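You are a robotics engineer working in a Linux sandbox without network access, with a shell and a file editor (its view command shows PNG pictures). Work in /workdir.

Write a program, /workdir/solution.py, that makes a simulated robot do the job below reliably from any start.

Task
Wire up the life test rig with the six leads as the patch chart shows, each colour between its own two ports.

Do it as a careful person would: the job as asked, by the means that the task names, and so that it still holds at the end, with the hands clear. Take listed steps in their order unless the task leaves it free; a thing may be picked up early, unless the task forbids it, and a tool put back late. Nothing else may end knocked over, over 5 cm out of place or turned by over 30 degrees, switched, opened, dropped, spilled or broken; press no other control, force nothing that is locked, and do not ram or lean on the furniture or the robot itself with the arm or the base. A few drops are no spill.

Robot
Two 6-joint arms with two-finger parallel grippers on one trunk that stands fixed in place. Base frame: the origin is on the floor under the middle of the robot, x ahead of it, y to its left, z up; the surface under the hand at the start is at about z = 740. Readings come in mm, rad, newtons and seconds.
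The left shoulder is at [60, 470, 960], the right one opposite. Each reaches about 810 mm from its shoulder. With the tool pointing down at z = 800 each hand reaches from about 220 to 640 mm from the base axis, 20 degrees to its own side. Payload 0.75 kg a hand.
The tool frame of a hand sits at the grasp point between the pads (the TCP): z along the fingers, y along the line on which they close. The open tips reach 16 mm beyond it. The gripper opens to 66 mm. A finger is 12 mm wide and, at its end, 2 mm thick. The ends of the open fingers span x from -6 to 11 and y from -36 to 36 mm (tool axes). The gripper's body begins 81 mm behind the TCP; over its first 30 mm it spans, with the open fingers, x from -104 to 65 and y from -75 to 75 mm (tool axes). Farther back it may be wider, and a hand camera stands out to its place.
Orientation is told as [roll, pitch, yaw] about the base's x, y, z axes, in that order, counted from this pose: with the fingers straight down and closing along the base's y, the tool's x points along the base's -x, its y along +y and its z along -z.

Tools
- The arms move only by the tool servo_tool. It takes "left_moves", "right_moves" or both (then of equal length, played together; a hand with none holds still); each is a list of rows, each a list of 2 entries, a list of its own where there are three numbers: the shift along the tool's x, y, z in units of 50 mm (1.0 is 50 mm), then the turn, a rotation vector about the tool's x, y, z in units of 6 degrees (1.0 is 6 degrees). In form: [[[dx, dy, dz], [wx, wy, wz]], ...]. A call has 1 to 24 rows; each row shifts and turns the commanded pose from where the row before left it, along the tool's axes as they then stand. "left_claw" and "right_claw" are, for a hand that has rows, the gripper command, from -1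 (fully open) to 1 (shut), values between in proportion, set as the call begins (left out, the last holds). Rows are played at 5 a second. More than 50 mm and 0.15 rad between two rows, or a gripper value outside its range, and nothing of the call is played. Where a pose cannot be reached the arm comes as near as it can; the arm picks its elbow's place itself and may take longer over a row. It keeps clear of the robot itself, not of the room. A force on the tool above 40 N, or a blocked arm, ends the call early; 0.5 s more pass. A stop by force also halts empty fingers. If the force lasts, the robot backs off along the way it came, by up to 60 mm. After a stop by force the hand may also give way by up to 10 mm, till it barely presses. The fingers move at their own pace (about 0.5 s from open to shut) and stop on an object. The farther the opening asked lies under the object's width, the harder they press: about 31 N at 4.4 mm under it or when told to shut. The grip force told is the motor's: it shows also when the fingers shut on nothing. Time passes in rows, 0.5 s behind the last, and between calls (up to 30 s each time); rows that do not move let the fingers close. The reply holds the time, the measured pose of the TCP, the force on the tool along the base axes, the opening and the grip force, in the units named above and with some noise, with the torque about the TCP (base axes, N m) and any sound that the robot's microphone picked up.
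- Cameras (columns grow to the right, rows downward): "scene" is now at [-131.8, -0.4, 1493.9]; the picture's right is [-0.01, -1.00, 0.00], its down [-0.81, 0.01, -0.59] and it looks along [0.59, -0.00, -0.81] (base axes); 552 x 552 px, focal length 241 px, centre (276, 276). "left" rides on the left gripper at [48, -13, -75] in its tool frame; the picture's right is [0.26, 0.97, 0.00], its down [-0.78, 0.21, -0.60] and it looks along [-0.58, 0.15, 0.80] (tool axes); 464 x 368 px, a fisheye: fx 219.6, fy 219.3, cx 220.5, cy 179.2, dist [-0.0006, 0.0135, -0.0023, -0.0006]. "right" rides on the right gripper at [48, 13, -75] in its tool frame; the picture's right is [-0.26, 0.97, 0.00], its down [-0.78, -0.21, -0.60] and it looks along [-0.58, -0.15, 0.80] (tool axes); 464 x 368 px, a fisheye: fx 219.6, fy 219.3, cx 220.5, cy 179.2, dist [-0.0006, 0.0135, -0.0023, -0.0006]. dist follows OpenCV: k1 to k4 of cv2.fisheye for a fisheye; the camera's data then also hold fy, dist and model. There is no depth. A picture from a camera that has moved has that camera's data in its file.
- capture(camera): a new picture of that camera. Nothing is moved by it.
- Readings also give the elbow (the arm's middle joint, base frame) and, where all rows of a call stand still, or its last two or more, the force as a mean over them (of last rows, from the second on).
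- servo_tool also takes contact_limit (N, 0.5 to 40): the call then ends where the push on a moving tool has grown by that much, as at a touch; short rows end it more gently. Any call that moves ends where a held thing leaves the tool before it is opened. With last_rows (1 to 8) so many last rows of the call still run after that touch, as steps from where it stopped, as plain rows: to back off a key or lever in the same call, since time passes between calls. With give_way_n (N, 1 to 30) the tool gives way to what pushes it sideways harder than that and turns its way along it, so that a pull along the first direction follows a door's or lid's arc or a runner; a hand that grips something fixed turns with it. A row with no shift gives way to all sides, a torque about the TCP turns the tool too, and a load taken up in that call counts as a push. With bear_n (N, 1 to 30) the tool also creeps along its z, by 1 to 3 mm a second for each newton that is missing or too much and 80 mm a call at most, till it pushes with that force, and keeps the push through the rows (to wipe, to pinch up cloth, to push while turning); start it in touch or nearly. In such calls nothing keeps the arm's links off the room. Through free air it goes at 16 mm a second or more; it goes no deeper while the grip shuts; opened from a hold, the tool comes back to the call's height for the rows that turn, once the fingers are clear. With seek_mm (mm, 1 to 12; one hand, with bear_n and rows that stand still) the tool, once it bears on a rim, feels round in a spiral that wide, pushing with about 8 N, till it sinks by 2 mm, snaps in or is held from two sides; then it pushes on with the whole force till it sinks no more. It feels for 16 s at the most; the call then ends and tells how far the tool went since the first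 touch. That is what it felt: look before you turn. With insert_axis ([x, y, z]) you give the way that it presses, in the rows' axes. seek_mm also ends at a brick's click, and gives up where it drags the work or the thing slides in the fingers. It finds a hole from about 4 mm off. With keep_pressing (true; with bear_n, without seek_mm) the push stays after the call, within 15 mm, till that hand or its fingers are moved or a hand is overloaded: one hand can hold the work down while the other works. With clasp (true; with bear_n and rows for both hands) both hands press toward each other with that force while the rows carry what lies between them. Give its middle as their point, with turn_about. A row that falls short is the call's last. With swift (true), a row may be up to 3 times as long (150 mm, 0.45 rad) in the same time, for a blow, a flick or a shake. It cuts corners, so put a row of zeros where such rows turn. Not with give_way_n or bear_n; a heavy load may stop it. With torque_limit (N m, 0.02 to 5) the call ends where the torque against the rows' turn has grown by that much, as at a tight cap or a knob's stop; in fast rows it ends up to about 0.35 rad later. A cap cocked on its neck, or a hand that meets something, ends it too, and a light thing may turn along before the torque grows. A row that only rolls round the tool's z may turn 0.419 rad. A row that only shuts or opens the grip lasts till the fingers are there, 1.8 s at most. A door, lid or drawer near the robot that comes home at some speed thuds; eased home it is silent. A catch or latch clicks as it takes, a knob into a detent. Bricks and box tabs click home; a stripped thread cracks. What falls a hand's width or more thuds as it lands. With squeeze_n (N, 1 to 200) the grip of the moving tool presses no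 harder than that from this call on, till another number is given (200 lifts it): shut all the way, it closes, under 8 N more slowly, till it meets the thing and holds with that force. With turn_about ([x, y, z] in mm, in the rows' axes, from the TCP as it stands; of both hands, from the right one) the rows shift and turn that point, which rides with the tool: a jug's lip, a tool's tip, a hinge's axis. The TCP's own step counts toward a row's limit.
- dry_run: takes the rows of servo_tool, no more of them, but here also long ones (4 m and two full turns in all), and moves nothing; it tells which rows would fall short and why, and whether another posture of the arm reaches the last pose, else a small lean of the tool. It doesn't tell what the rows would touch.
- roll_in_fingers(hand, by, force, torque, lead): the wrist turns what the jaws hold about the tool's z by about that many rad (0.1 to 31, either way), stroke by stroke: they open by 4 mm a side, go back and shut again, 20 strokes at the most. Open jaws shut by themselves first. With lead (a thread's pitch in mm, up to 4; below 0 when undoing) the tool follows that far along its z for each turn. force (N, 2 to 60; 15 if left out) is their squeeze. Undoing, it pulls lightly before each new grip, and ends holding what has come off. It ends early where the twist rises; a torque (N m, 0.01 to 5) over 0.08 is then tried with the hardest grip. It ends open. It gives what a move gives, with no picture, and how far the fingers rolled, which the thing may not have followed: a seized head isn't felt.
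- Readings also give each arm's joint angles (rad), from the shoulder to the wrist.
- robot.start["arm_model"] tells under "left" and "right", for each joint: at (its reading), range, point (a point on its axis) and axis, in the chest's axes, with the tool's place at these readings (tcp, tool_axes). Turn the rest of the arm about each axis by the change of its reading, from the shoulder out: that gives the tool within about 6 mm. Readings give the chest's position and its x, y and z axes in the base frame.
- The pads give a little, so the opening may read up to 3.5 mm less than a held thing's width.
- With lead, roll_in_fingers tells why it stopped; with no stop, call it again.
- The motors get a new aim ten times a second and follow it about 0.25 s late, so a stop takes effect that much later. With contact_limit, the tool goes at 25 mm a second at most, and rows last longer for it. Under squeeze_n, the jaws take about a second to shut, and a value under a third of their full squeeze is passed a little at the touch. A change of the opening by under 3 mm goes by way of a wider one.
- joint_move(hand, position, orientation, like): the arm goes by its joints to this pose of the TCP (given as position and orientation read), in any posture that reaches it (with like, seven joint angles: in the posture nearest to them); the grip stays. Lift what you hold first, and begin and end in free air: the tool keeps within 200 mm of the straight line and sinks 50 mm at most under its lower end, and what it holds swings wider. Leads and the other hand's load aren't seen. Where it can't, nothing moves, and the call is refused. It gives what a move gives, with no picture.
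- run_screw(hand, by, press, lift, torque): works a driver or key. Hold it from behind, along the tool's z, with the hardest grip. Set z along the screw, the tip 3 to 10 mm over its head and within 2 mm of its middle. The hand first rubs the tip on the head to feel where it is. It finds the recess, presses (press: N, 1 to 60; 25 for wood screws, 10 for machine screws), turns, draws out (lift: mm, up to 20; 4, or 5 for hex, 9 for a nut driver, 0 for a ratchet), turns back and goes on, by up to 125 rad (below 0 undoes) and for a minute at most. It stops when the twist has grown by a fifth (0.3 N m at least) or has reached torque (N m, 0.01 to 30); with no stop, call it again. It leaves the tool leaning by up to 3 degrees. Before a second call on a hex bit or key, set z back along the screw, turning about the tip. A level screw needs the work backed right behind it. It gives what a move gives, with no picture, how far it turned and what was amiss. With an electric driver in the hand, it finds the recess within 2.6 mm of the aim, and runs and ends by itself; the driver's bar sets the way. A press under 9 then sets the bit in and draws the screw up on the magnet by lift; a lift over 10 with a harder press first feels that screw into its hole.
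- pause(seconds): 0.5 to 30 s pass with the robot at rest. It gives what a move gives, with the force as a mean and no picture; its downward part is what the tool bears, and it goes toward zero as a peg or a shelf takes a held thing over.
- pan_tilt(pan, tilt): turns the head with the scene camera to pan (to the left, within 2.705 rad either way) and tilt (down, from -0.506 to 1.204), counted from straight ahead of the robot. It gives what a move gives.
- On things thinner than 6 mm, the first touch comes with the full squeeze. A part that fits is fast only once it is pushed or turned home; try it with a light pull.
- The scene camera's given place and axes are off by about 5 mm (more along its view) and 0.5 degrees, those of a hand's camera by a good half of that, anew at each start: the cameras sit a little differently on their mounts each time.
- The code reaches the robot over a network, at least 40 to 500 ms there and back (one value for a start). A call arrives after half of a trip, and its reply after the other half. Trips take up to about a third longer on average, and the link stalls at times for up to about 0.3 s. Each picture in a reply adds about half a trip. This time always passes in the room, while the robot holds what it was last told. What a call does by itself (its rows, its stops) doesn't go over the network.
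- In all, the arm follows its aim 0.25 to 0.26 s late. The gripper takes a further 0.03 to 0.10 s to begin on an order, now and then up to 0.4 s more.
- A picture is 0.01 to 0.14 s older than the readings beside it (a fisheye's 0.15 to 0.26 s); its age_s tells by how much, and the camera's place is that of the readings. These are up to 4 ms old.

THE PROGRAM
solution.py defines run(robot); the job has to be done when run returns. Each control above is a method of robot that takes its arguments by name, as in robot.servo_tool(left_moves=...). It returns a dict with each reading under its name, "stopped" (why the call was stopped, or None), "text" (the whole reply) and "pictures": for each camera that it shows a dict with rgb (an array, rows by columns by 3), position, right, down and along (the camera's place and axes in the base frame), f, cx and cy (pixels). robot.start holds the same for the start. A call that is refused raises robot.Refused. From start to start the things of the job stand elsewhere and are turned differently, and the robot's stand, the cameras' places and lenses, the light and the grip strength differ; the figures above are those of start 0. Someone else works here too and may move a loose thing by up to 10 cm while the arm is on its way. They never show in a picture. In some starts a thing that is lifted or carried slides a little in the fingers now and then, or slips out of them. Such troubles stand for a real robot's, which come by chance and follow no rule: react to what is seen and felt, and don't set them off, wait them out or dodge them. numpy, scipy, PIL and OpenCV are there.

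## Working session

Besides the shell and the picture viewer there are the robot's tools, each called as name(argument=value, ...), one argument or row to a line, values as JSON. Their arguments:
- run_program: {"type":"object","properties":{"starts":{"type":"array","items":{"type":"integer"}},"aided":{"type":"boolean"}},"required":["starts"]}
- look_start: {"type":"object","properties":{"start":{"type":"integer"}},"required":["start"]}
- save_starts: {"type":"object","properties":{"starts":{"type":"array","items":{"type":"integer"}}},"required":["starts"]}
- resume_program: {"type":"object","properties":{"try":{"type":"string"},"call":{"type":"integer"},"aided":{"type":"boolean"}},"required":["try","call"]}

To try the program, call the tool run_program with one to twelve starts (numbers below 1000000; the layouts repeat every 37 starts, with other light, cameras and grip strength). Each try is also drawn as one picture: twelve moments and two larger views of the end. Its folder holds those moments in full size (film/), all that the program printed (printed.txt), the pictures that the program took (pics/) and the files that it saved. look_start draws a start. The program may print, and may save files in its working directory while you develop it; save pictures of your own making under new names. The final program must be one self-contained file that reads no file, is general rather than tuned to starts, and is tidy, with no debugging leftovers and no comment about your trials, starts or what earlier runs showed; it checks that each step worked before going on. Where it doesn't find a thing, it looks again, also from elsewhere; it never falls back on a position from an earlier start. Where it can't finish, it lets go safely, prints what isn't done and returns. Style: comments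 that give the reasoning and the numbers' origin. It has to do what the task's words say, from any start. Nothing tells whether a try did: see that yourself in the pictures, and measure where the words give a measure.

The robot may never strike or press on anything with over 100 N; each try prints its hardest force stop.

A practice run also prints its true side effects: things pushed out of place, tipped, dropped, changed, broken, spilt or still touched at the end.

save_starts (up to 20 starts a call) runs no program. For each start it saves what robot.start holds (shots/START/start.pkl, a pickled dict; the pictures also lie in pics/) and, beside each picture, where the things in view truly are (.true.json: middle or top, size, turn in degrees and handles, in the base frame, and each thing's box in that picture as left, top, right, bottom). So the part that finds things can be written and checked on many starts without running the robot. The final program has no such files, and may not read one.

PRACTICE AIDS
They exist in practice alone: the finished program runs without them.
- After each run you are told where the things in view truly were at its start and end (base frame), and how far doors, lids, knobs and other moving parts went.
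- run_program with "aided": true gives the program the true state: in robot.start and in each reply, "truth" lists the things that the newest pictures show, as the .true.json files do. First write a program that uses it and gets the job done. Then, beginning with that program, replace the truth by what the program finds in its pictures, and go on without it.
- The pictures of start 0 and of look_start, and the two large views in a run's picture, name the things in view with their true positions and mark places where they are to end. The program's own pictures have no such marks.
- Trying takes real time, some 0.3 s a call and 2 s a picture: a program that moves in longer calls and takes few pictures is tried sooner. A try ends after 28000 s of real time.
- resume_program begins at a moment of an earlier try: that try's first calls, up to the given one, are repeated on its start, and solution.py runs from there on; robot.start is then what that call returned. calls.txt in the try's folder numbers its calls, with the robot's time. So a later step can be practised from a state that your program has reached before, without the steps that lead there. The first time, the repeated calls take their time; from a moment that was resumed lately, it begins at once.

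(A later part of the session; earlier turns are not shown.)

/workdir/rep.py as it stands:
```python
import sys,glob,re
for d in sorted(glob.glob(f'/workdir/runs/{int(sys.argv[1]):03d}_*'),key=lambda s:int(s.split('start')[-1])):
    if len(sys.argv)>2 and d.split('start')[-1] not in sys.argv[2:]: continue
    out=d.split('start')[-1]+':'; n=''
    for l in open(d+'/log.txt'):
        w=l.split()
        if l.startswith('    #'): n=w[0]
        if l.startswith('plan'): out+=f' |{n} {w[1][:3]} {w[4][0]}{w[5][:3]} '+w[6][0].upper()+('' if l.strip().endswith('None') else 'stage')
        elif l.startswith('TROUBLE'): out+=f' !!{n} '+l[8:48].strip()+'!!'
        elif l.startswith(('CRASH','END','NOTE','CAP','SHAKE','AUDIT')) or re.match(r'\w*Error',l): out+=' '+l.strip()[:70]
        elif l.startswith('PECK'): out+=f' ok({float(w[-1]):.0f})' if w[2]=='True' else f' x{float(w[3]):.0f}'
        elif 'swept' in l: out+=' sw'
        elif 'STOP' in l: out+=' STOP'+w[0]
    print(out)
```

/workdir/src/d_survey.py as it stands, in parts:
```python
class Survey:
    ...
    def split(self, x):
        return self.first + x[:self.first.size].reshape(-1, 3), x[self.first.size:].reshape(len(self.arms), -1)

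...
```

run_program(
  starts=[1,2,3,4,5,6,7,8,9,10,11,12],
  aided=true,
)

```text
start 1: the program ran to its end; ended at 621 s after 344 calls; force stops 1, the hardest at 40 N; side effects: lt yellow lead a is still touched; lt yellow lead a does not stay where it was left; picture: runs/025_start1/film.png
truly, at the start (base frame, mm): red lead middle [366.0, 350.0, 743.0]; red plug middle [262.0, 426.0, 746.0], turned -114.0 degrees; red plug middle [246.0, 391.0, 746.0], turned -116.0 degrees; green lead middle [485.0, -427.0, 743.0]; green plug middle [390.0, -340.0, 747.0], turned -125.0 degrees; green plug middle [369.0, -372.0, 746.0], turned -124.0 degrees; black lead middle [375.0, -151.0, 743.0]; black plug middle [251.0, -111.0, 746.0], turned -91.0 degrees; black plug middle [250.0, -149.0, 746.0], turned -91.0 degrees; yellow lead middle [506.0, 536.0, 743.0]; yellow plug middle [378.0, 530.0, 746.0], turned -79.0 degrees; yellow plug middle [385.0, 493.0, 746.0], turned -79.0 degrees; blue lead middle [375.0, 372.0, 744.0]; blue plug middle [263.0, 310.0, 747.0], turned -51.0 degrees; blue plug middle [288.0, 279.0, 746.0], turned -59.0 degrees; white lead middle [374.0, -316.0, 743.0]
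truly, at the end (base frame, mm): red lead middle [396.0, 137.0, 796.0]; red plug middle [357.0, 250.0, 753.0], turned -162.0 degrees; red plug middle [329.0, 237.0, 754.0], turned -165.0 degrees; green lead middle [444.0, -214.0, 743.0]; green plug middle [350.0, -70.0, 747.0], turned -141.0 degrees; green plug middle [361.0, -368.0, 746.0], turned -33.0 degrees; black lead middle [370.0, -166.0, 743.0]; black plug middle [250.0, -112.0, 746.0], turned -97.0 degrees; black plug middle [250.0, -149.0, 746.0], turned -90.0 degrees; yellow lead middle [476.0, -40.0, 833.0]; yellow plug middle [499.0, -58.0, 828.0], turned 169.0 degrees; blue lead middle [479.0, -6.0, 824.0]; blue plug middle [504.0, -101.0, 813.0], turned 151.0 degrees; blue plug middle [362.0, 25.0, 798.0], turned -95.0 degrees; white lead middle [451.0, -45.0, 811.0]; white plug middle [358.0, -18.0, 798.0], turned -94.0 degrees
filled 5

start 2: the program ran to its end; ended at 622 s after 374 calls; force stops 0; side effects: lt white lead b is still touched; picture: runs/025_start2/film.png
truly, at the start (base frame, mm): red lead middle [364.0, 365.0, 743.0]; red plug middle [239.0, 336.0, 746.0], turned -69.0 degrees; red plug middle [253.0, 301.0, 746.0], turned -69.0 degrees; green lead middle [491.0, -403.0, 743.0]; green plug middle [377.0, -344.0, 746.0], turned -109.0 degrees; green plug middle [365.0, -380.0, 746.0], turned -109.0 degrees; black lead middle [420.0, -149.0, 743.0]; black plug middle [293.0, -131.0, 746.0], turned -90.0 degrees; black plug middle [294.0, -169.0, 746.0], turned -90.0 degrees; yellow lead middle [496.0, 557.0, 743.0]; yellow plug middle [373.0, 519.0, 746.0], turned -64.0 degrees; yellow plug middle [389.0, 485.0, 746.0], turned -64.0 degrees; blue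 lead middle [480.0, 246.0, 743.0]; blue plug middle [361.0, 272.0, 746.0], turned -105.0 degrees; blue plug middle [351.0, 236.0, 746.0], turned -105.0 degrees; white lead middle [544.0, -321.0, 743.0]
truly, at the end (base frame, mm): red lead middle [364.0, 365.0, 743.0]; red plug middle [239.0, 336.0, 746.0], turned -69.0 degrees; red plug middle [253.0, 301.0, 746.0], turned -69.0 degrees; green lead middle [491.0, -403.0, 743.0]; green plug middle [377.0, -344.0, 746.0], turned -109.0 degrees; green plug middle [365.0, -380.0, 746.0], turned -109.0 degrees; black lead middle [420.0, -149.0, 743.0]; black plug middle [293.0, -131.0, 746.0], turned -90.0 degrees; black plug middle [294.0, -169.0, 746.0], turned -89.0 degrees; yellow lead middle [496.0, 557.0, 743.0]; yellow plug middle [373.0, 519.0, 746.0], turned -64.0 degrees; blue lead middle [480.0, 246.0, 743.0]; blue plug middle [361.0, 272.0, 746.0], turned -105.0 degrees; blue plug middle [351.0, 236.0, 746.0], turned -105.0 degrees; white lead middle [463.0, -44.0, 824.0]; white plug middle [488.0, -11.0, 813.0], turned -99.0 degrees
filled 1

start 3: the program ran to its end; ended at 620 s after 360 calls; force stops 1, the hardest at 40 N; side effects: lt yellow lead a is still touched; picture: runs/025_start3/film.png
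truly, at the start (base frame, mm): red lead middle [584.0, 478.0, 744.0]; red plug middle [466.0, 420.0, 746.0], turned -54.0 degrees; green lead middle [461.0, -328.0, 743.0]; green plug middle [331.0, -328.0, 746.0], turned -74.0 degrees; green plug middle [341.0, -364.0, 746.0], turned -74.0 degrees; black lead middle [500.0, -192.0, 748.0]; black plug middle [400.0, -114.0, 746.0], turned -120.0 degrees; black plug middle [381.0, -146.0, 746.0], turned -120.0 degrees; yellow lead middle [597.0, 471.0, 744.0]; yellow plug middle [484.0, 533.0, 746.0], turned -115.0 degrees; yellow plug middle [473.0, 498.0, 747.0], turned -110.0 degrees; blue lead middle [407.0, 350.0, 743.0]; blue plug middle [277.0, 352.0, 746.0], turned -74.0 degrees; blue plug middle [288.0, 315.0, 746.0], turned -74.0 degrees; white lead middle [616.0, -171.0, 743.0]; white plug middle [502.0, -230.0, 746.0], turned -54.0 degrees
truly, at the end (base frame, mm): red lead middle [414.0, 88.0, 825.0]; red plug middle [394.0, 186.0, 761.0], turned -149.0 degrees; red plug middle [422.0, 194.0, 759.0], turned -179.0 degrees; green lead middle [461.0, -328.0, 743.0]; green plug middle [331.0, -328.0, 746.0], turned -74.0 degrees; green plug middle [341.0, -364.0, 746.0], turned -74.0 degrees; black lead middle [551.0, -42.0, 810.0]; black plug middle [461.0, -73.0, 756.0], turned -57.0 degrees; black plug middle [448.0, -103.0, 754.0], turned -150.0 degrees; yellow lead middle [471.0, 5.0, 849.0]; yellow plug middle [570.0, -53.0, 855.0], turned -82.0 degrees; yellow plug middle [417.0, 55.0, 798.0], turned -86.0 degrees; blue lead middle [539.0, -6.0, 856.0]; blue plug middle [571.0, -105.0, 813.0], turned -178.0 degrees; blue plug middle [420.0, 13.0, 798.0], turned -88.0 degrees; white lead middle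 [541.0, 4.0, 836.0]
filled 5

start 4: the program ran to its end; ended at 620 s after 430 calls; force stops 0; side effects: lt blue lead b is still touched; picture: runs/025_start4/film.png
truly, at the start (base frame, mm): red lead middle [377.0, 360.0, 743.0]; red plug middle [249.0, 349.0, 746.0], turned -76.0 degrees; red plug middle [258.0, 312.0, 746.0], turned -76.0 degrees; green lead middle [407.0, -409.0, 743.0]; green plug middle [283.0, -380.0, 746.0], turned -95.0 degrees; green plug middle [280.0, -418.0, 746.0], turned -95.0 degrees; black lead middle [370.0, -126.0, 743.0]; black plug middle [248.0, -111.0, 746.0], turned -53.0 degrees; black plug middle [271.0, -141.0, 746.0], turned -53.0 degrees; yellow lead middle [358.0, 492.0, 743.0]; yellow plug middle [230.0, 488.0, 746.0], turned -80.0 degrees; yellow plug middle [237.0, 450.0, 746.0], turned -80.0 degrees; blue lead middle [549.0, 244.0, 743.0]; blue plug middle [425.0, 276.0, 746.0], turned -96.0 degrees; blue plug middle [421.0, 239.0, 746.0], turned -96.0 degrees; white lead middle [451.0, -323.0, 743.0]
truly, at the end (base frame, mm): red lead middle [377.0, 361.0, 743.0]; red plug middle [249.0, 349.0, 746.0], turned -76.0 degrees; red plug middle [258.0, 312.0, 746.0], turned -76.0 degrees; green lead middle [407.0, -409.0, 743.0]; green plug middle [283.0, -380.0, 746.0], turned -95.0 degrees; green plug middle [280.0, -418.0, 746.0], turned -95.0 degrees; black lead middle [370.0, -126.0, 743.0]; black plug middle [248.0, -111.0, 746.0], turned -53.0 degrees; black plug middle [271.0, -141.0, 746.0], turned -53.0 degrees; yellow plug middle [230.0, 488.0, 746.0], turned -80.0 degrees; yellow plug middle [237.0, 450.0, 746.0], turned -80.0 degrees; blue lead middle [430.0, 100.0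, 778.0]; blue plug middle [352.0, 269.0, 746.0], turned 123.0 degrees; blue plug middle [354.0, 1.0, 804.0], turned -95.0 degrees; white lead middle [459.0, -15.0, 822.0]; white plug middle [347.0, -43.0, 798.0], turned -91.0 degrees
filled 2

start 5: the program ran to its end; ended at 621 s after 347 calls; force stops 4, the hardest at 40 N; side effects: lt black lead a is still touched; picture: runs/025_start5/film.png
truly, at the start (base frame, mm): red lead middle [580.0, 329.0, 743.0]; red plug middle [471.0, 396.0, 746.0], turned -113.0 degrees; red plug middle [456.0, 361.0, 746.0], turned -113.0 degrees; green lead middle [443.0, -411.0, 743.0]; green plug middle [315.0, -400.0, 746.0], turned -86.0 degrees; green plug middle [317.0, -438.0, 746.0], turned -86.0 degrees; black lead middle [592.0, -301.0, 743.0]; black plug middle [503.0, -209.0, 746.0], turned -127.0 degrees; black plug middle [480.0, -239.0, 746.0], turned -127.0 degrees; yellow lead middle [418.0, 453.0, 743.0]; yellow plug middle [293.0, 483.0, 746.0], turned -95.0 degrees; yellow plug middle [289.0, 446.0, 746.0], turned -95.0 degrees; blue lead middle [490.0, 275.0, 743.0]; blue plug middle [369.0, 317.0, 746.0], turned -101.0 degrees; blue plug middle [362.0, 280.0, 746.0], turned -101.0 degrees; white lead middle [425.0, -199.0, 743.0]
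truly, at the end (base frame, mm): red lead middle [580.0, 329.0, 743.0]; red plug middle [471.0, 396.0, 746.0], turned -113.0 degrees; red plug middle [456.0, 361.0, 746.0], turned -113.0 degrees; green lead middle [443.0, -411.0, 743.0]; green plug middle [315.0, -400.0, 746.0], turned -86.0 degrees; green plug middle [317.0, -438.0, 746.0], turned -86.0 degrees; black lead middle [482.0, -136.0, 801.0]; black plug middle [293.0, -160.0, 747.0], turned -48.0 degrees; black plug middle [543.0, -17.0, 813.0], turned -82.0 degrees; yellow lead middle [427.0, 164.0, 807.0]; yellow plug middle [364.0, 341.0, 747.0], turned 101.0 degrees; yellow plug middle [402.0, 57.0, 801.0], turned -104.0 degrees; blue lead middle [499.0, -38.0, 828.0]; blue plug middle [544.0, -143.0, 813.0], turned -89.0 degrees; blue plug middle [395.0, 15.0, 798.0], turned -98.0 degrees; white lead middle [507.0, 14.0, 825.0]
filled 5

start 6: the program ran to its end; ended at 626 s after 375 calls; force stops 7, the hardest at 40 N; side effects: lt white lead is still touched; picture: runs/025_start6/film.png
truly, at the start (base frame, mm): red lead middle [445.0, 419.0, 743.0]; red plug middle [334.0, 482.0, 746.0], turned -111.0 degrees; red plug middle [320.0, 447.0, 746.0], turned -111.0 degrees; green lead middle [423.0, -289.0, 743.0]; green plug middle [320.0, -213.0, 746.0], turned -118.0 degrees; green plug middle [302.0, -247.0, 746.0], turned -118.0 degrees; black lead middle [480.0, -75.0, 743.0]; black plug middle [354.0, -56.0, 746.0], turned -61.0 degrees; black plug middle [373.0, -89.0, 746.0], turned -61.0 degrees; yellow lead middle [571.0, 519.0, 743.0]; yellow plug middle [452.0, 568.0, 746.0], turned -104.0 degrees; yellow plug middle [443.0, 531.0, 746.0], turned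 -104.0 degrees; blue lead middle [499.0, 339.0, 743.0]; blue plug middle [375.0, 369.0, 746.0], turned -95.0 degrees; blue plug middle [372.0, 331.0, 746.0], turned -95.0 degrees; white lead middle [573.0, -190.0, 743.0]
truly, at the end (base frame, mm): red lead middle [445.0, 419.0, 743.0]; red plug middle [334.0, 482.0, 746.0], turned -111.0 degrees; red plug middle [320.0, 447.0, 746.0], turned -111.0 degrees; green lead middle [352.0, -73.0, 743.0]; green plug middle [280.0, 99.0, 746.0], turned -162.0 degrees; green plug middle [283.0, -245.0, 746.0], turned -29.0 degrees; black lead middle [476.0, 150.0, 788.0]; black plug middle [496.0, 113.0, 814.0], turned -109.0 degrees; black plug middle [387.0, 57.0, 758.0], turned 83.0 degrees; yellow lead middle [414.0, 124.0, 811.0]; yellow plug middle [479.0, 31.0, 813.0], turned 157.0 degrees; yellow plug middle [353.0, 254.0, 798.0], turned -148.0 degrees; blue lead middle [413.0, 95.0, 821.0]; blue plug middle [471.0, -10.0, 813.0], turned -117.0 degrees; blue plug middle [315.0, 233.0, 798.0], turned -153.0 degrees; white lead middle [251.0, 480.0, 1012.0]
filled 7

start 7: the program ran to its end; ended at 621 s after 400 calls; force stops 0; side effects: none; picture: runs/025_start7/film.png
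truly, at the start (base frame, mm): red lead middle [329.0, 236.0, 743.0]; red plug middle [208.0, 277.0, 746.0], turned -100.0 degrees; red plug middle [201.0, 239.0, 746.0], turned -99.0 degrees; green lead middle [428.0, -469.0, 743.0]; green plug middle [310.0, -418.0, 746.0], turned -105.0 degrees; green plug middle [300.0, -454.0, 746.0], turned -105.0 degrees; black lead middle [438.0, -228.0, 743.0]; black plug middle [307.0, -231.0, 746.0], turned -64.0 degrees; black plug middle [324.0, -265.0, 746.0], turned -64.0 degrees; yellow lead middle [486.0, 361.0, 743.0]; yellow plug middle [371.0, 417.0, 746.0], turned -108.0 degrees; yellow plug middle [359.0, 381.0, 746.0], turned -108.0 degrees; blue lead middle [350.0, 178.0, 744.0]; blue plug middle [219.0, 154.0, 746.0], turned -75.0 degrees; blue plug middle [239.0, 130.0, 746.0], turned -81.0 degrees; white lead middle [464.0, -370.0, 743.0]
truly, at the end (base frame, mm): red lead middle [329.0, 236.0, 743.0]; red plug middle [208.0, 277.0, 746.0], turned -100.0 degrees; red plug middle [201.0, 239.0, 746.0], turned -99.0 degrees; green lead middle [428.0, -469.0, 743.0]; green plug middle [310.0, -418.0, 746.0], turned -105.0 degrees; green plug middle [300.0, -454.0, 746.0], turned -105.0 degrees; black lead middle [438.0, -228.0, 743.0]; black plug middle [307.0, -231.0, 746.0], turned -64.0 degrees; black plug middle [324.0, -265.0, 746.0], turned -64.0 degrees; yellow lead middle [491.0, 379.0, 743.0]; yellow plug middle [371.0, 418.0, 746.0], turned -103.0 degrees; yellow plug middle [365.0, 392.0, 746.0], turned -89.0 degrees; blue lead middle [389.0, 284.0, 751.0]; blue plug middle [402.0, 383.0, 746.0], turned -75.0 degrees; blue plug middle [264.0, 168.0, 746.0], turned -54.0 degrees; white lead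 middle [404.0, -30.0, 833.0]
filled 2

start 8: the program ran to its end; ended at 621 s after 417 calls; force stops 12, the hardest at 49 N; side effects: none; picture: runs/025_start8/film.png
truly, at the start (base frame, mm): red lead middle [464.0, 416.0, 743.0]; red plug middle [338.0, 438.0, 746.0], turned -91.0 degrees; red plug middle [337.0, 400.0, 746.0], turned -91.0 degrees; green lead middle [556.0, -358.0, 743.0]; green plug middle [436.0, -312.0, 746.0], turned -102.0 degrees; green plug middle [428.0, -349.0, 746.0], turned -102.0 degrees; black lead middle [479.0, -158.0, 743.0]; black plug middle [376.0, -82.0, 746.0], turned -93.0 degrees; black plug middle [374.0, -120.0, 746.0], turned -93.0 degrees; yellow lead middle [490.0, 525.0, 743.0]; yellow plug middle [362.0, 516.0, 746.0], turned -77.0 degrees; yellow plug middle [370.0, 479.0, 746.0], turned -77.0 degrees; blue lead middle [390.0, 257.0, 743.0]; blue plug middle [283.0, 328.0, 746.0], turned -115.0 degrees; blue plug middle [267.0, 294.0, 746.0], turned -115.0 degrees; white lead middle [397.0, -183.0, 743.0]
truly, at the end (base frame, mm): red lead middle [464.0, 413.0, 743.0]; red plug middle [338.0, 435.0, 746.0], turned -101.0 degrees; red plug middle [337.0, 400.0, 746.0], turned -91.0 degrees; green lead middle [556.0, -358.0, 743.0]; green plug middle [436.0, -312.0, 746.0], turned -102.0 degrees; green plug middle [428.0, -349.0, 746.0], turned -102.0 degrees; black lead middle [476.0, -168.0, 743.0]; black plug middle [378.0, -87.0, 746.0], turned -105.0 degrees; black plug middle [372.0, -122.0, 746.0], turned -104.0 degrees; yellow lead middle [306.0, 343.0, 746.0]; yellow plug middle [378.0, 449.0, 748.0], turned 165.0 degrees; yellow plug middle [255.0, 480.0, 749.0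], turned -169.0 degrees; blue lead middle [281.0, 261.0, 744.0]; blue plug middle [311.0, 369.0, 746.0], turned -168.0 degrees; blue plug middle [256.0, 398.0, 749.0], turned -175.0 degrees; white lead middle [407.0, -197.0, 799.0]
filled 2

start 9: the program ran to its end; ended at 623 s after 332 calls; force stops 2, the hardest at 40 N; side effects: none; picture: runs/025_start9/film.png
truly, at the start (base frame, mm): red lead middle [378.0, 381.0, 743.0]; red plug middle [265.0, 417.0, 746.0], turned -117.0 degrees; red plug middle [248.0, 383.0, 746.0], turned -117.0 degrees; green lead middle [568.0, -310.0, 743.0]; green plug middle [440.0, -318.0, 746.0], turned -77.0 degrees; green plug middle [448.0, -356.0, 746.0], turned -77.0 degrees; black lead middle [437.0, -166.0, 743.0]; black plug middle [335.0, -92.0, 746.0], turned -123.0 degrees; black plug middle [314.0, -124.0, 746.0], turned -123.0 degrees; yellow lead middle [405.0, 520.0, 743.0]; yellow plug middle [277.0, 534.0, 746.0], turned -88.0 degrees; yellow plug middle [278.0, 496.0, 746.0], turned -88.0 degrees; blue lead middle [457.0, 338.0, 743.0]; blue plug middle [330.0, 352.0, 746.0], turned -88.0 degrees; blue plug middle [331.0, 314.0, 746.0], turned -88.0 degrees; white lead middle [589.0, -242.0, 743.0]
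truly, at the end (base frame, mm): red lead middle [378.0, 381.0, 743.0]; red plug middle [265.0, 417.0, 746.0], turned -117.0 degrees; red plug middle [248.0, 383.0, 746.0], turned -117.0 degrees; green lead middle [568.0, -310.0, 743.0]; green plug middle [440.0, -318.0, 746.0], turned -78.0 degrees; green plug middle [448.0, -356.0, 746.0], turned -77.0 degrees; black lead middle [436.0, -166.0, 743.0]; black plug middle [335.0, -92.0, 746.0], turned -122.0 degrees; black plug middle [313.0, -124.0, 746.0], turned -126.0 degrees; yellow lead middle [405.0, 520.0, 743.0]; yellow plug middle [277.0, 534.0, 746.0], turned -88.0 degrees; yellow plug middle [278.0, 496.0, 746.0], turned -88.0 degrees; blue lead middle [464.0, -46.0, 833.0]; blue plug middle [505.0, -84.0, 816.0], turned 137.0 degrees; white lead middle [447.0, -254.0, 754.0]; white plug middle [372.0, -143.0, 746.0], turned -69.0 degrees
filled 2

start 10: the program ran to its end; ended at 621 s after 390 calls; force stops 0; side effects: lt black lead a is still touched; lt white lead is still touched; picture: runs/025_start10/film.png
truly, at the start (base frame, mm): red lead middle [352.0, 322.0, 743.0]; red plug middle [247.0, 395.0, 746.0], turned -116.0 degrees; red plug middle [230.0, 361.0, 746.0], turned -116.0 degrees; green lead middle [438.0, -379.0, 743.0]; green plug middle [312.0, -344.0, 746.0], turned -95.0 degrees; green plug middle [312.0, -383.0, 746.0], turned -101.0 degrees; black lead middle [496.0, -178.0, 743.0]; black plug middle [384.0, -117.0, 746.0], turned -110.0 degrees; black plug middle [371.0, -153.0, 746.0], turned -110.0 degrees; yellow lead middle [463.0, 469.0, 743.0]; yellow plug middle [343.0, 513.0, 746.0], turned -101.0 degrees; yellow plug middle [335.0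, 476.0, 746.0], turned -101.0 degrees; blue lead middle [379.0, 231.0, 743.0]; blue plug middle [271.0, 299.0, 746.0], turned -114.0 degrees; blue plug middle [256.0, 264.0, 746.0], turned -114.0 degrees; white lead middle [362.0, -331.0, 743.0]
truly, at the end (base frame, mm): red lead middle [352.0, 321.0, 743.0]; red plug middle [247.0, 395.0, 746.0], turned -117.0 degrees; red plug middle [230.0, 361.0, 746.0], turned -116.0 degrees; green lead middle [436.0, -384.0, 743.0]; green plug middle [312.0, -347.0, 746.0], turned -108.0 degrees; green plug middle [312.0, -383.0, 746.0], turned -101.0 degrees; black lead middle [460.0, -87.0, 832.0]; black plug middle [508.0, 42.0, 827.0], turned 110.0 degrees; black plug middle [374.0, -191.0, 746.0], turned -20.0 degrees; yellow lead middle [432.0, -46.0, 810.0]; yellow plug middle [508.0, -42.0, 813.0], turned 162.0 degrees; blue lead middle [436.0, -80.0, 803.0]; blue plug middle [511.0, -84.0, 813.0], turned 152.0 degrees; blue plug middle [364.0, 13.0, 798.0], turned -98.0 degrees; white lead middle [455.0, 48.0, 819.0]; white plug middle [506.0, 0.0, 813.0], turned -173.0 degrees
filled 6

start 11: the program ran to its end; ended at 621 s after 396 calls; force stops 2, the hardest at 40 N; side effects: lt black lead a is still touched; picture: runs/025_start11/film.png
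truly, at the start (base frame, mm): red lead middle [362.0, 303.0, 743.0]; red plug middle [257.0, 377.0, 746.0], turned -117.0 degrees; red plug middle [240.0, 343.0, 746.0], turned -117.0 degrees; green lead middle [359.0, -186.0, 743.0]; green plug middle [236.0, -222.0, 746.0], turned -65.0 degrees; green plug middle [252.0, -257.0, 746.0], turned -65.0 degrees; black lead middle [391.0, -81.0, 743.0]; black plug middle [282.0, -124.0, 746.0], turned -59.0 degrees; black plug middle [301.0, -157.0, 746.0], turned -59.0 degrees; yellow lead middle [366.0, 580.0, 743.0]; yellow plug middle [256.0, 515.0, 746.0], turned -51.0 degrees; yellow plug middle [279.0, 485.0, 746.0], turned -51.0 degrees; blue lead middle [397.0, 252.0, 744.0]; blue plug middle [285.0, 255.0, 746.0], turned -110.0 degrees; blue plug middle [272.0, 220.0, 746.0], turned -110.0 degrees; white lead middle [454.0, -307.0, 743.0]
truly, at the end (base frame, mm): red lead middle [361.0, 302.0, 743.0]; red plug middle [257.0, 377.0, 746.0], turned -117.0 degrees; red plug middle [240.0, 343.0, 746.0], turned -117.0 degrees; green lead middle [358.0, -184.0, 743.0]; green plug middle [236.0, -221.0, 746.0], turned -61.0 degrees; green plug middle [252.0, -257.0, 746.0], turned -65.0 degrees; black lead middle [324.0, -131.0, 758.0]; black plug middle [345.0, -262.0, 770.0], turned -26.0 degrees; black plug middle [291.0, -159.0, 748.0], turned 19.0 degrees; yellow lead middle [452.0, -9.0, 836.0]; yellow plug middle [491.0, -53.0, 813.0], turned 167.0 degrees; yellow plug middle [365.0, 108.0, 798.0], turned -87.0 degrees; blue lead middle [460.0, -21.0, 833.0]; blue plug middle [493.0, -95.0, 813.0], turned 158.0 degrees; blue plug middle [367.0, 65.0, 798.0], turned -88.0 degrees; white lead middle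 [482.0, 50.0, 841.0]
filled 6

start 12: the program ran to its end; ended at 621 s after 393 calls; force stops 1, the hardest at 40 N; side effects: lt blue lead a is still touched; picture: runs/025_start12/film.png
truly, at the start (base frame, mm): red lead middle [480.0, 429.0, 743.0]; red plug middle [364.0, 483.0, 746.0], turned -106.0 degrees; red plug middle [353.0, 447.0, 746.0], turned -106.0 degrees; green lead middle [470.0, -242.0, 743.0]; green plug middle [342.0, -247.0, 746.0], turned -81.0 degrees; green plug middle [349.0, -285.0, 746.0], turned -78.0 degrees; black lead middle [571.0, -100.0, 743.0]; black plug middle [460.0, -49.0, 746.0], turned -63.0 degrees; black plug middle [477.0, -83.0, 746.0], turned -63.0 degrees; yellow lead middle [617.0, 478.0, 743.0]; yellow plug middle [491.0, 504.0, 746.0], turned -93.0 degrees; yellow plug middle [489.0, 466.0, 746.0], turned -93.0 degrees; blue lead middle [475.0, 280.0, 743.0]; blue plug middle [356.0, 282.0, 746.0], turned -100.0 degrees; blue plug middle [349.0, 245.0, 746.0], turned -100.0 degrees; white lead middle [544.0, -201.0, 744.0]
truly, at the end (base frame, mm): red lead middle [480.0, 429.0, 743.0]; red plug middle [364.0, 483.0, 746.0], turned -106.0 degrees; red plug middle [353.0, 447.0, 746.0], turned -106.0 degrees; green lead middle [470.0, -242.0, 743.0]; green plug middle [342.0, -247.0, 746.0], turned -81.0 degrees; green plug middle [349.0, -285.0, 746.0], turned -78.0 degrees; black lead middle [572.0, -99.0, 742.0]; black plug middle [466.0, -32.0, 746.0], turned -76.0 degrees; black plug middle [477.0, -83.0, 746.0], turned -63.0 degrees; yellow lead middle [617.0, 478.0, 743.0]; yellow plug middle [491.0, 504.0, 746.0], turned -93.0 degrees; yellow plug middle [489.0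, 466.0, 746.0], turned -93.0 degrees; blue lead middle [392.0, 47.0, 796.0]; blue plug middle [465.0, 70.0, 821.0], turned 3.0 degrees; white lead middle [554.0, 78.0, 808.0]; white plug middle [464.0, 24.0, 798.0], turned -83.0 degrees
filled 2
```

```bash
cd /workdir && python rep.py 25; grep -h END runs/025*/log.txt
```

```text
1: |#37 whi sC R ok(-1) |#65 whi c1 R ok(-1) |#93 blu sB L ok(-1) |#126 blu c3 Lstage |#144 blu c3 L x1 ok(-1) |#183 yel sA L ok(1) |#214 yel c2 L !!#217 the plug is gone!! |#222 yel c2 Lstage STOP#234 |#240 yel c2 L x2 x-1 x0 x-0 sw sw sw x2 x19 sw sw CAP END 5 t 620.50 cpu 65.99
2: |#37 whi c1 R ok(0) |#65 whi sC Rstage |#83 whi sC Rstage |#101 whi sC Rstage |#119 whi sC Rstage |#137 whi sC Rstage |#155 whi sC Rstage |#173 whi sC Rstage |#191 whi sC R x17 sw x15 sw x18 x18 x16 x15 x21 CAP END 1 t 621.90 cpu 81.92
3: |#36 whi c1 Rstage |#54 whi sC R ok(-1) |#84 whi c1 Rstage |#102 whi c1 R ok(0) |#133 blu sB L x1 x0 ok(-0) |#178 blu c3 Lstage |#199 blu c3 R ok(-0) |#231 yel sA L ok(0) |#262 yel c2 Lstage |#282 yel c2 R x32 STOP#338 x31 sw sw sw CAP END 5 t 620.20 cpu 68.37
4: |#37 whi sC R x1 ok(1) |#76 whi c1 R x2 x-0 x-0 x1 sw sw sw x0 x1 x1 x1 sw sw sw x1 x1 !!#188 the plug does not go in!! |#201 whi c1 R ok(1) |#239 blu sB Lstage |#257 blu sB L x2 x0 x2 x15 x13 x11 x11 x11 CAP END 2 t 620.40 cpu 61.55
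5: |#37 whi sC R x1 ok(1) |#75 whi c1 R ok(0) |#106 blu sB L ok(-1) |#138 blu c3 Lstage |#157 blu c3 R ok(0) |#187 yel sA L x1 ok(-1) |#226 yel c2 Lstage !!#234 something lies under the fingers!! |#239 yel c2 Lstage !!#242 the plug is gone!! |#247 yel c2 Lstage !!#258 the plug is gone!! SHAKE yellow lead in sample A STOP#265 STOP#267 !!#268 the plug does not come out!! STOP#269 STOP#270 STOP#271 !!#271 laying the plug slipped out of the finge!! |#277 bla cCOM R x1 ok(-0) |#316 bla bNEG Rstage |#335 bla bNEG Rstage CAP END 5 t 620.80 cpu 82.41
6: |#33 whi c1 Rstage |#51 whi sC R x0 ok(1) |#89 whi c1 R ok(0) |#122 blu sB L x0 ok(-0) |#159 blu c3 Lstage |#177 blu c3 L ok(-0) |#209 yel sA L ok(-0) |#246 yel c2 L ok(0) |#278 bla cCOM Rstage |#296 bla cCOM L ok(-0) STOP#325 STOP#326 STOP#327 !!#327 stopped in row 4 (left hand): the force!! STOP#328 STOP#329 STOP#330 !!#330 stopped in row 4 (left hand): the force!! STOP#331 |#336 bla bNEG Lstage !!#348 something lies under the fingers!! SHAKE black lead in counter COM !!#354 the seated plug was missed!! |#359 gre sEAR Rstage CAP END 7 t 625.50 cpu 73.89
7: |#37 whi sC R ok(0) |#68 whi c1 Rstage |#86 whi c1 R x1 ok(1) |#122 blu sB L x-0 x0 x-0 x0 sw sw sw x0 x0 x16 x16 x12 x12 !!#311 the plug does not go in!! !!#317 laying something lies under the fingers!! !!#323 laying something lies under the fingers!! |#329 blu sB L !!#336 something lies under the fingers!! |#341 blu sB L !!#344 the plug is gone!! |#349 blu sB L !!#356 something lies under the fingers!! |#361 yel sA L !!#375 something lies under the fingers!! |#381 yel sA L !!#395 something lies under the fingers!! CAP END 2 t 620.60 cpu 67.21
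8: |#37 whi sC Rstage |#55 whi sC R ok(-1) |#85 whi c1 Rstage |#103 whi c1 R ok(1) STOP#131 STOP#132 STOP#133 !!#133 stopped in row 4 (right hand): the force!! STOP#134 STOP#135 STOP#136 !!#136 stopped in row 4 (right hand): the force!! STOP#137 STOP#138 STOP#139 !!#139 stopped in row 4 (right hand): the force!! STOP#140 |#145 blu sB L x-1 x0 x0 x-0 sw sw sw x-0 x-0 x0 x-0 sw sw sw x-1 x0 !!#257 the plug does not go in!! |#270 yel sA L x-0 x0 x-0 x-0 sw sw sw x0 x-0 x-0 x-0 sw sw sw x-0 x-0 !!#380 the plug does not go in!! |#393 yel sA Lstage STOP#399 STOP#405 |#411 yel sA L CAP END 2 t 621.00 cpu 68.66
9: |#36 whi c1 Rstage |#59 whi c1 R ok(0) |#89 whi sC Rstage |#107 whi sC Rstage |#125 whi sC Rstage |#148 whi sC Rstage |#166 whi sC Rstage !!#169 the plug is gone!! |#185 whi sC Rstage !!#188 the plug is gone!! |#204 whi sC Rstage |#222 whi sC Rstage !!#225 the plug is gone!! SHAKE white lead in counter 1 STOP#231 !!#234 the plug does not come out!! STOP#235 |#247 blu sB L ok(-0) |#279 blu c3 Lstage |#297 blu c3 L ok(-1) |#331 yel sA L CAP END 2 t 622.90 cpu 115.78
10: |#37 whi sC R ok(-1) |#65 whi c1 Rstage |#83 whi c1 R ok(-1) |#113 blu sB L ok(-0) |#145 blu c3 Lstage |#163 blu c3 L ok(-0) |#195 yel sA L ok(1) |#226 yel c2 L ok(0) |#257 bla cCOM Rstage |#275 bla cCOM R x14 !!#311 the plug does not come out!! |#324 bla cCOM R x-1 x-0 x-0 x1 sw sw sw CAP END 6 t 620.70 cpu 74.21
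11: |#36 whi sC R ok(-1) |#66 whi c1 R ok(1) |#99 blu sB Lstage |#117 blu sB L ok(1) |#150 blu c3 Lstage |#168 blu c3 Lstage |#186 blu c3 L x1 ok(-1) |#225 yel sA L ok(1) |#256 yel c2 L x2 ok(1) |#295 bla cCOM R ok(-0) |#323 bla bNEG Rstage |#341 bla bNEG R !!#351 the fingers closed to 16.8 mm, not on a!! |#356 bla bNEG R !!#366 the fingers closed to 16.5 mm, not on a!! |#375 bla bNEG R !!#385 the fingers closed to 16.8 mm, not on a!! SHAKE black lead in counter COM STOP#391 STOP#393 !!#394 the plug does not come out!! CAP END 6 t 621.00 cpu 80.59
12: |#33 whi sC R x0 ok(1) |#72 whi c1 Rstage |#90 whi c1 R ok(0) |#123 blu sB Lstage |#141 blu sB L x1 x-1 x0 x2 sw sw STOP#197 sw x-8 sw sw sw x-9 sw sw sw x-10 x-9 x-6 x-8 !!#262 the plug does not go in!! |#275 blu sB L STOP#282 ok(1) |#307 blu c3 Rstage !!#311 the plug is gone!! |#317 blu c3 R !!#321 the plug is gone!! SHAKE blue lead in sample B |#343 blu sB L x-7 sw sw sw x-3 sw CAP END 2 t 620.60 cpu 66.18
END 5 t 620.50 cpu 65.99
END 6 t 620.70 cpu 74.21
END 6 t 621.00 cpu 80.59
END 2 t 620.60 cpu 66.18
END 1 t 621.90 cpu 81.92
END 5 t 620.20 cpu 68.37
END 2 t 620.40 cpu 61.55
END 5 t 620.80 cpu 82.41
END 7 t 625.50 cpu 73.89
END 2 t 620.60 cpu 67.21
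END 2 t 621.00 cpu 68.66
END 2 t 622.90 cpu 115.78
```

```bash
cd /workdir && grep -v '^    #.* n=' runs/025_start2/log.txt | cut -c1-230 | sed -n 14,150p
```

```text
    #22 pic 5 right survey
survey 22
    #25 pic 6 right survey
survey 20
    #28 pic 7 right survey
survey 21
    #32 pic 8 right survey
survey 18
boxes [(363 75 -0.11) (511 154 0.02) (506 -30.7 0.00)] shift (7.7 0.01) [(0.00 -0.00 -0.00 -0.00 -0.01 0.05 1.20 -0.20 -0.85 0.65 -0.99 -0.47 0.00 -0.00 0.00) (0.02 -0.00 -0.01 -0.04 -0.04 0.02 -3.3 0.20 -1.89 1.05 1.84 1.60 -0.01
== white
    #34 pic 9 scene 
scene white [[(439 -259) 2.47 0.95] [(461 -228) 2.48 0.93] [(568 -362) -0.72 0.76] [(615 -356) -1.02 0.75] [(606 -109) -1.58 0.61]]
    #37 pic 10 right inspect
inspect right (439 -259 746) [[(461 -229) 2.47 0.94] [(437 -259) 2.47 0.94] [(514 -321) -0.71 0.48]]
plan white lead in counter 1 right (461 -229) 2.47 0.65 None
    #40 pic 11 right hover
hover [[(1.28 -1.70) -0.00 0.93]]
touch (-1.69 1.01 0.90)
    #47 pic 12 right grip
grip (28.8 0.00 30.1) (26.8 0.82 28.6) (0.80 0.00 0.60) 6.34
insert (1.01 0.89 1.18 -1.07 0.91 1.69)
    #50 pic 13 right white
sight 11 goal (0.88 0.79 0.53) tip (27.0 0.37 28.8) 5.20 off (2.91 -0.94 11.8)
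  miss (1.46 -3.3) 11.77
  miss (0.55 -0.57) 14.70
  entry (-0.66 -0.30 -2.38)
  push 6.00 0 (-0.49 -0.55 -8.9) 
  push 9.00 0 (-0.26 -0.48 -13.7) 
  push 11.00 0 (0.03 -0.48 -13.7) 
    #58 pic 14 right white
sight 11 goal (1.11 0.92 0.58) tip (26.3 0.64 28.3) 4.50 off (-1.06 0.17 -13.2)
PECK 0 True 13.68 standing 0.38
== white
    #62 pic 15 scene 
scene white [[(438 -253) -2.22 0.93] [(487 -186) -2.44 0.69] [(535 -143) 0.77 0.63] [(606 -108) -1.58 0.62] [(429 632) -0.17 0.48]]
    #65 pic 16 right inspect
inspect right (438 -253 746) [[(436 -254) -2.30 0.94] [(478 -205) 0.88 0.54]]
staging 104.00
plan white lead in sample C right (436 -254) -2.30 0.17 [(360 -240) 2.88 right]
    #68 pic 17 right hover
hover [[(0.16 1.98) 0.02 0.93]]
touch (2.14 1.01 1.10)
touch (-0.07 -2.17 0.83)
== white
    #83 pic 18 right inspect
inspect right (360 -240 746) [[(368 -236) -2.61 0.96] [(424 -195) -2.61 0.45]]
staging 87.71
plan white lead in sample C right (368 -236) -2.61 0.17 [(300 -220) 2.88 right]
    #86 pic 19 right hover
hover [[(-0.50 1.36) -0.00 0.96]]
touch (0.45 1.13 0.97)
touch (-1.23 -2.10 0.95)
== white
    #101 pic 20 right inspect
inspect right (300 -220 746) [[(323 -211) -2.78 0.95]]
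staging 80.81
plan white lead in sample C right (323 -211) -2.78 0.17 [(300 -220) 2.88 right]
    #104 pic 21 right hover
hover [[(-1.82 0.43) 0.01 0.93]]
touch (-1.02 -0.51 0.78)
touch (-0.83 -2.42 0.62)
== white
    #119 pic 22 right inspect
inspect right (300 -220 746) [[(327 -211) -2.64 0.95]]
staging 88.14
plan white lead in sample C right (327 -211) -2.64 0.17 [(300 -220) 2.88 right]
    #122 pic 23 right hover
hover [[(-1.09 0.63) 0.01 0.95]]
touch (-0.48 -0.06 0.58)
touch (-0.39 -2.10 0.68)
== white
    #137 pic 24 right inspect
inspect right (300 -220 746) [[(323 -213) -2.78 0.96]]
staging 79.45
plan white lead in sample C right (323 -213) -2.78 0.17 [(300 -220) 2.88 right]
    #140 pic 25 right hover
hover [[(-1.30 0.60) 0.00 0.95]]
touch (-2.37 -1.64 0.70)
touch (-2.96 -2.58 0.85)
== white
    #155 pic 26 right inspect
inspect right (300 -220 746) [[(323 -213) -2.77 0.95]]
staging 79.91
plan white lead in sample C right (323 -213) -2.77 0.17 [(300 -220) 2.88 right]
    #158 pic 27 right hover
hover [[(-0.95 0.14) 0.00 0.93]]
touch (0.20 -0.77 0.57)
touch (-0.15 -1.15 0.64)
== white
    #173 pic 28 right inspect
inspect right (300 -220 746) [[(310 -218) -2.66 0.91]]
staging 82.39
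plan white lead in sample C right (310 -218) -2.66 0.17 [(300 -220) 2.88 right]
    #176 pic 29 right hover
hover [[(-1.64 0.65) 0.01 0.90]]
touch (2.37 -1.03 0.70)
touch (-0.11 -0.96 0.56)
== white
    #191 pic 30 right inspect
inspect right (300 -220 746) [[(312 -217) -2.81 0.97] [(374 -188) -2.78 0.46]]
plan white lead in sample C right (312 -217) -2.81 0.65 None
    #194 pic 31 right hover
hover [[(2.24 1.31) -0.04 0.78]]
touch (1.56 0.52 -0.41)
    #201 pic 32 right grip
grip (25.7 0.00 28.4) (22.4 0.70 26.0) (0.79 0.00 0.61) 6.35
insert (1.31 0.81 1.40 -1.02 1.19 2.04)
    #205 pic 33 right white
sight 6 goal (2.33 -0.22 -0.38) tip (23.8 -0.11 27.0) 4.33 off (0.57 1.83 7.8)
  miss (0.30 -0.58) 7.77
  entry (0.36 -2.19 -3.5)
  push 6.00 0 (0.75 -2.12 -3.6) 
  push 9.00 0 (1.02 -2.13 -3.7) 
  push 12.00 0 (1.11 -2.06 -3.7) 
  push 12.00 9 (4.5 -2.54 -5.0) 
  push 12.00 9 (8.5 -3.0 -8.2) 
  push 12.00 9 (12.3 -3.6 -12.2) 
  push 12.00 9 (15.4 -3.9 -16.4) 
  push 12.00 9 (17.6 -3.8 -16.8) 
  push 12.00 -9 (17.6 -4.3 -16.9) 
  push 12.00 13 (24.6 -4.9 -16.8) 
  push 12.00 -13 (23.0 -4.5 -17.0) 
  push 12.00 16 (25.6 -3.2 -16.7) 
  push 12.00 -16 (16.2 -0.66 -17.1) 
    #221 pic 34 right white
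sight 5 goal (2.50 -0.80 -0.31) tip (25.7 -0.31 28.4) 3.56 off (14.4 0.47 -19.1)
PECK 0 False 17.10 standing 1.00
  pull (-1.09 -3.1 8.6)
    #226 pic 35 right white
sight 6 goal (1.97 -0.26 -0.55) tip (23.3 0.04 26.6) 3.92 off (-0.75 -3.4 12.0)
  miss (-4.6 -0.10) 12.03
  miss (0.24 -0.46) 13.82
  entry (3.3 -9.5 -2.57)
  miss (9.9 -6.1) 11.72
  miss (1.92 -0.45) 14.26
  miss (-1.35 1.09) 14.87
  entry (-9.4 -2.82 -1.62)
```

View /workdir/runs/025_start2/film.png

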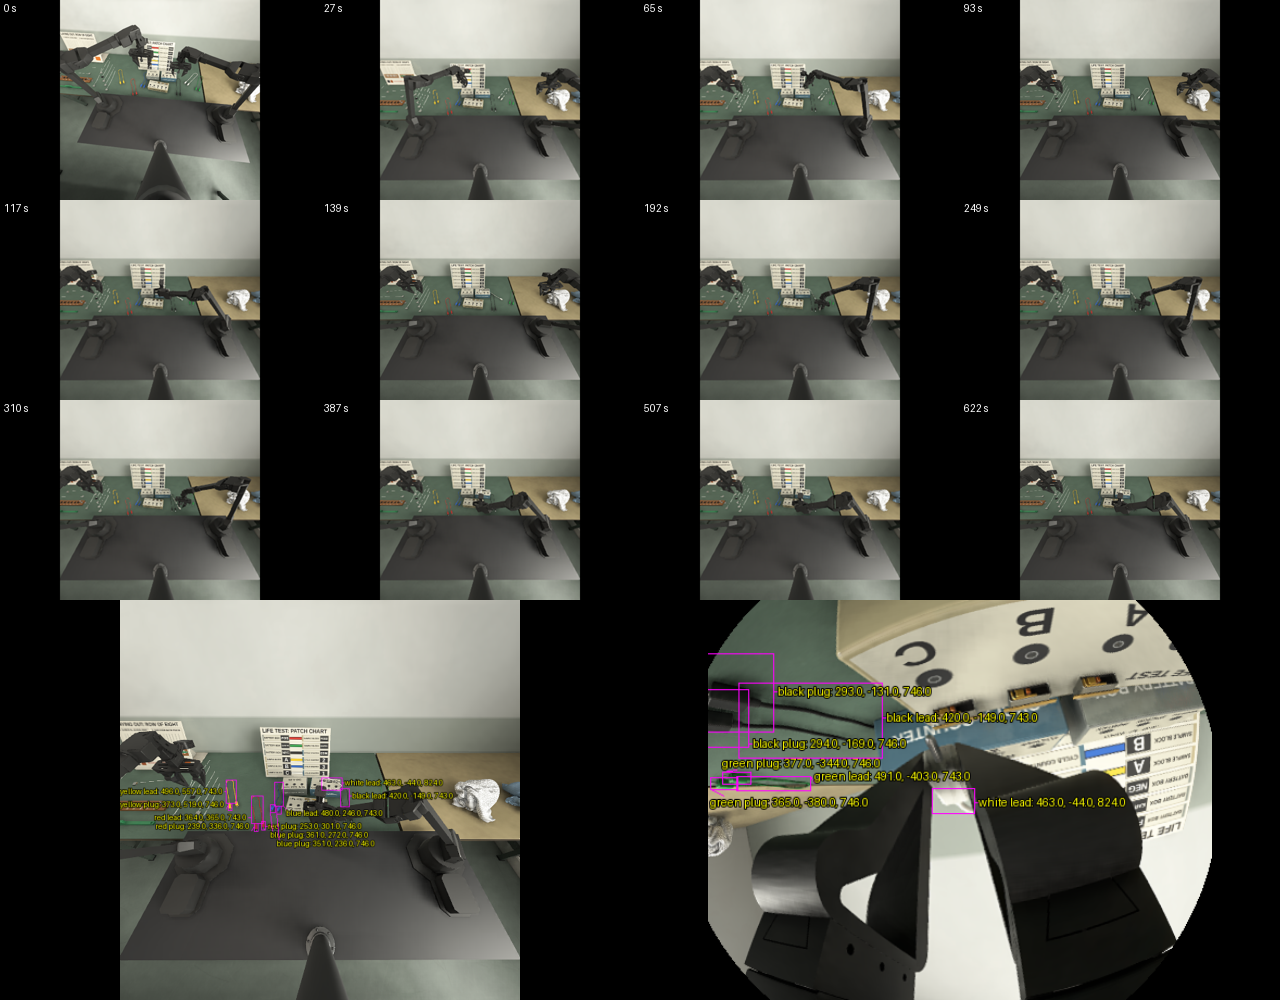

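```bash
cd /workdir && cat > lg.py <<'EOF'
import sys,glob,re
# lg.py RUN_START from to [all]: log lines between call numbers
r,s=sys.argv[1].split('_'); a,b=int(sys.argv[2]),int(sys.argv[3]); n=0
for l in open(f'/workdir/runs/{int(r):03d}_start{s}/log.txt'):
    m=re.match(r'    #(\d+)',l)
    if m: n=int(m[1])
    if a<=n<=b and (len(sys.argv)>4 or ' n=' not in l or 'STOP' in l or 'heard' in l): print(l.rstrip()[:200])
EOF
for s in 1 3 4 7 8 10 12; do echo "--- $s"; grep -E "pic .* (left|right) (grip|white|blue|yellow|black|green|red)" runs/025_start$s/log.txt | awk '{printf "%s:%s(%s) ",$1,$3,substr($5,1,2)}'; echo; done; python lg.py 25_8 140 200
```

```text
--- 1
#47:12(gr) #51:13(wh) #58:14(wh) #75:18(gr) #79:19(wh) #86:20(wh) #103:24(gr) #107:25(bl) #119:26(bl) #154:32(gr) #158:33(bl) #165:34(bl) #176:35(bl) #193:39(gr) #197:40(ye) #206:41(ye) #250:50(gr) #254:51(ye) #262:52(ye) #271:53(ye) #277:54(ye) #285:55(ye) #300:56(ye) #307:57(ye) #329:58(ye) #334:59(ye) 
--- 3
#64:14(gr) #68:15(wh) #77:16(wh) #112:22(gr) #116:23(wh) #126:24(wh) #143:28(gr) #147:29(bl) #154:30(bl) #159:31(bl) #171:32(bl) #209:38(gr) #213:39(bl) #224:40(bl) #241:44(gr) #245:45(ye) #255:46(ye) #292:52(gr) #296:53(ye) #315:54(ye) #320:55(ye) #332:56(ye) #340:57(ye) #345:58(ye) 
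--- 4
#47:12(gr) #51:13(wh) #58:14(wh) #69:15(wh) #86:19(gr) #90:20(wh) #96:21(wh) #103:22(wh) #111:23(wh) #118:24(wh) #134:25(wh) #139:26(wh) #146:27(wh) #153:28(wh) #160:29(wh) #174:30(wh) #182:31(wh) #188:32(wh) #211:36(gr) #215:37(wh) #232:38(wh) #267:44(gr) #271:45(bl) #276:46(bl) #283:47(bl) #290:48(bl) #310:49(bl) #315:50(bl) #326:51(bl) #343:52(bl) #348:53(bl) #359:54(bl) #372:55(bl) #377:56(bl) #388:57(bl) #402:58(bl) #407:59(bl) #420:60(bl) #425:61(bl) 
--- 7
#47:12(gr) #51:13(wh) #60:14(wh) #96:20(gr) #100:21(wh) #105:22(wh) #115:23(wh) #132:27(gr) #135:28(bl) #141:29(bl) #148:30(bl) #157:31(bl) #164:32(bl) #181:33(bl) #188:34(bl) #197:35(bl) #217:36(bl) #222:37(bl) #236:38(bl) #250:39(bl) #255:40(bl) #269:41(bl) #284:42(bl) #289:43(bl) #306:44(bl) #311:45(bl) 
--- 8
#65:14(gr) #69:15(wh) #78:16(wh) #113:22(gr) #117:23(wh) #128:24(wh) #155:28(gr) #159:29(bl) #166:30(bl) #173:31(bl) #180:32(bl) #187:33(bl) #201:34(bl) #209:35(bl) #216:36(bl) #223:37(bl) #229:38(bl) #246:39(bl) #251:40(bl) #257:41(bl) #280:45(gr) #284:46(ye) #290:47(ye) #296:48(ye) #303:49(ye) #310:50(ye) #326:51(ye) #332:52(ye) #339:53(ye) #344:54(ye) #350:55(ye) #364:56(ye) #371:57(ye) #380:58(ye) 
--- 10
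#47:12(gr) #51:13(wh) #58:14(wh) #93:20(gr) #97:21(wh) #106:22(wh) #123:26(gr) #127:27(bl) #138:28(bl) #173:34(gr) #177:35(bl) #188:36(bl) #205:40(gr) #209:41(ye) #219:42(ye) #236:46(gr) #240:47(ye) #250:48(ye) #285:54(gr) #289:55(bl) #306:56(bl) #334:60(gr) #338:61(bl) #347:62(bl) #354:63(bl) #362:64(bl) #369:65(bl) #385:66(bl) 
--- 12
#43:11(gr) #46:12(wh) #52:13(wh) #65:14(wh) #100:20(gr) #104:21(wh) #116:22(wh) #151:28(gr) #155:29(bl) #162:30(bl) #169:31(bl) #178:32(bl) #183:33(bl) #200:34(bl) #206:35(bl) #220:36(bl) #227:37(bl) #241:38(bl) #247:39(bl) #252:40(bl) #257:41(bl) #262:42(bl) #285:46(gr) #289:47(bl) #300:48(bl) #353:58(gr) #357:59(bl) #363:60(bl) #381:61(bl) #386:62(bl) 
    #140 [231.8] r n=16 (365 -202 904) F (-7.0 -8.0 0.00) op 22.00 STOP stopped in row 4 (right hand): the force on the tool passed its limit at 40 N (the readings are from after the [heard: pop]
travel stopped stopped in row 4 (right hand): the force on the tool passed its limit at 40 N (the readings are from after the stop); the commanded pose is now the measured one
    #141 [235.6] r n=15 (286 -501 1019) F (2.00 0.00 -7.0) op 22.00  [heard: thud]
    #142 pic 25 scene
scene blue [[(285 330) 2.79 0.85] [(269 296) 2.76 0.84] [(443 211) -0.33 0.54] [(428 -73) 1.85 0.50] [(473 -150) -0.31 0.49]]
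    #145 pic 26 left inspect
inspect left (285 330 746) [[(288 332) 2.68 0.91] [(271 297) 2.68 0.91]]
plan blue lead in sample B left (271 297) 2.68 0.65 None
    #148 pic 27 left hover
hover [[(0.47 1.25) 0.05 0.89]]
touch (-0.50 0.03 -0.55)
    #155 pic 28 left grip
grip (26.8 0.00 29.5) (25.7 1.38 28.6) (0.79 0.00 0.61) 4.39
insert (-1.26 0.67 1.70 1.27 0.91 -2.16)
    #159 pic 29 left blue
sight None goal (0.00 0.00 0.00) tip (25.4 0.29 28.4) 5.60 off (-0.19 -4.1 11.7)
  miss (-1.71 -0.72) 11.68
  miss (-1.01 -2.35) 11.91
  miss (-0.50 1.82) 8.91
  miss (0.04 0.90) 10.44
  entry (0.14 2.00 0.63)
  push 6.00 0 (0.32 2.08 0.53)
    #166 pic 30 left blue
sight None goal (0.00 0.00 0.00) tip (25.5 0.24 28.5) 6.04 off (0.49 2.06 0.27)
PECK 0 False -0.53 standing 14.59
  touch says 0.66
  miss (0.71 2.14) 0.16
  miss (-1.34 -1.28) 8.87
  miss (1.04 0.97) 8.65
  miss (0.84 -0.35) 8.97
  entry (0.78 1.21 0.08)
  push 6.00 0 (0.97 1.36 -0.03)
    #173 pic 31 left blue
sight None goal (0.00 0.00 0.00) tip (25.2 0.44 28.5) 5.62 off (0.98 1.43 0.33)
PECK 1 False 0.03 standing 14.84
  touch says 0.81
  miss (0.48 2.45) 0.20
  miss (-0.71 -0.97) 7.07
  miss (0.92 0.67) 7.17
  miss (0.70 0.04) 7.40
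  entry (1.96 0.92 0.00)
  push 6.00 0 (2.23 0.92 -0.08)
    #180 pic 32 left blue
sight None goal (0.00 0.00 0.00) tip (24.9 0.26 28.7) 5.72 off (2.38 0.58 0.16)
PECK 2 False 0.08 standing 15.24
  touch says 0.40
  miss (3.3 -0.29) 0.10
  miss (-0.92 -2.06) 7.90
  miss (0.71 0.72) 6.05
  miss (0.08 0.19) 9.74
  entry (0.80 2.88 0.31)
  push 6.00 0 (1.29 2.75 0.13)
    #187 pic 33 left blue
sight None goal (0.00 0.00 0.00) tip (25.1 0.45 29.0) 5.76 off (1.34 2.80 -0.13)
PECK 3 False -0.13 standing 14.61
  touch says -0.32
  miss (9.0 2.76) -0.08
  miss (-0.32 -1.15) 7.40
  entry (-7.8 1.11 0.31)
  swept (2.28 8.1 0.43)
  miss (8.3 7.4) 9.83
  miss (0.72 0.15) 10.86
  entry (2.41 9.5 0.13)
  swept (-4.7 5.2 0.03)
  miss (-6.3 -4.6) 12.45
  miss (0.56 -1.30) 14.13
  entry (-6.6 2.18 0.21)
  swept (5.6 -10.4 -0.05)
```

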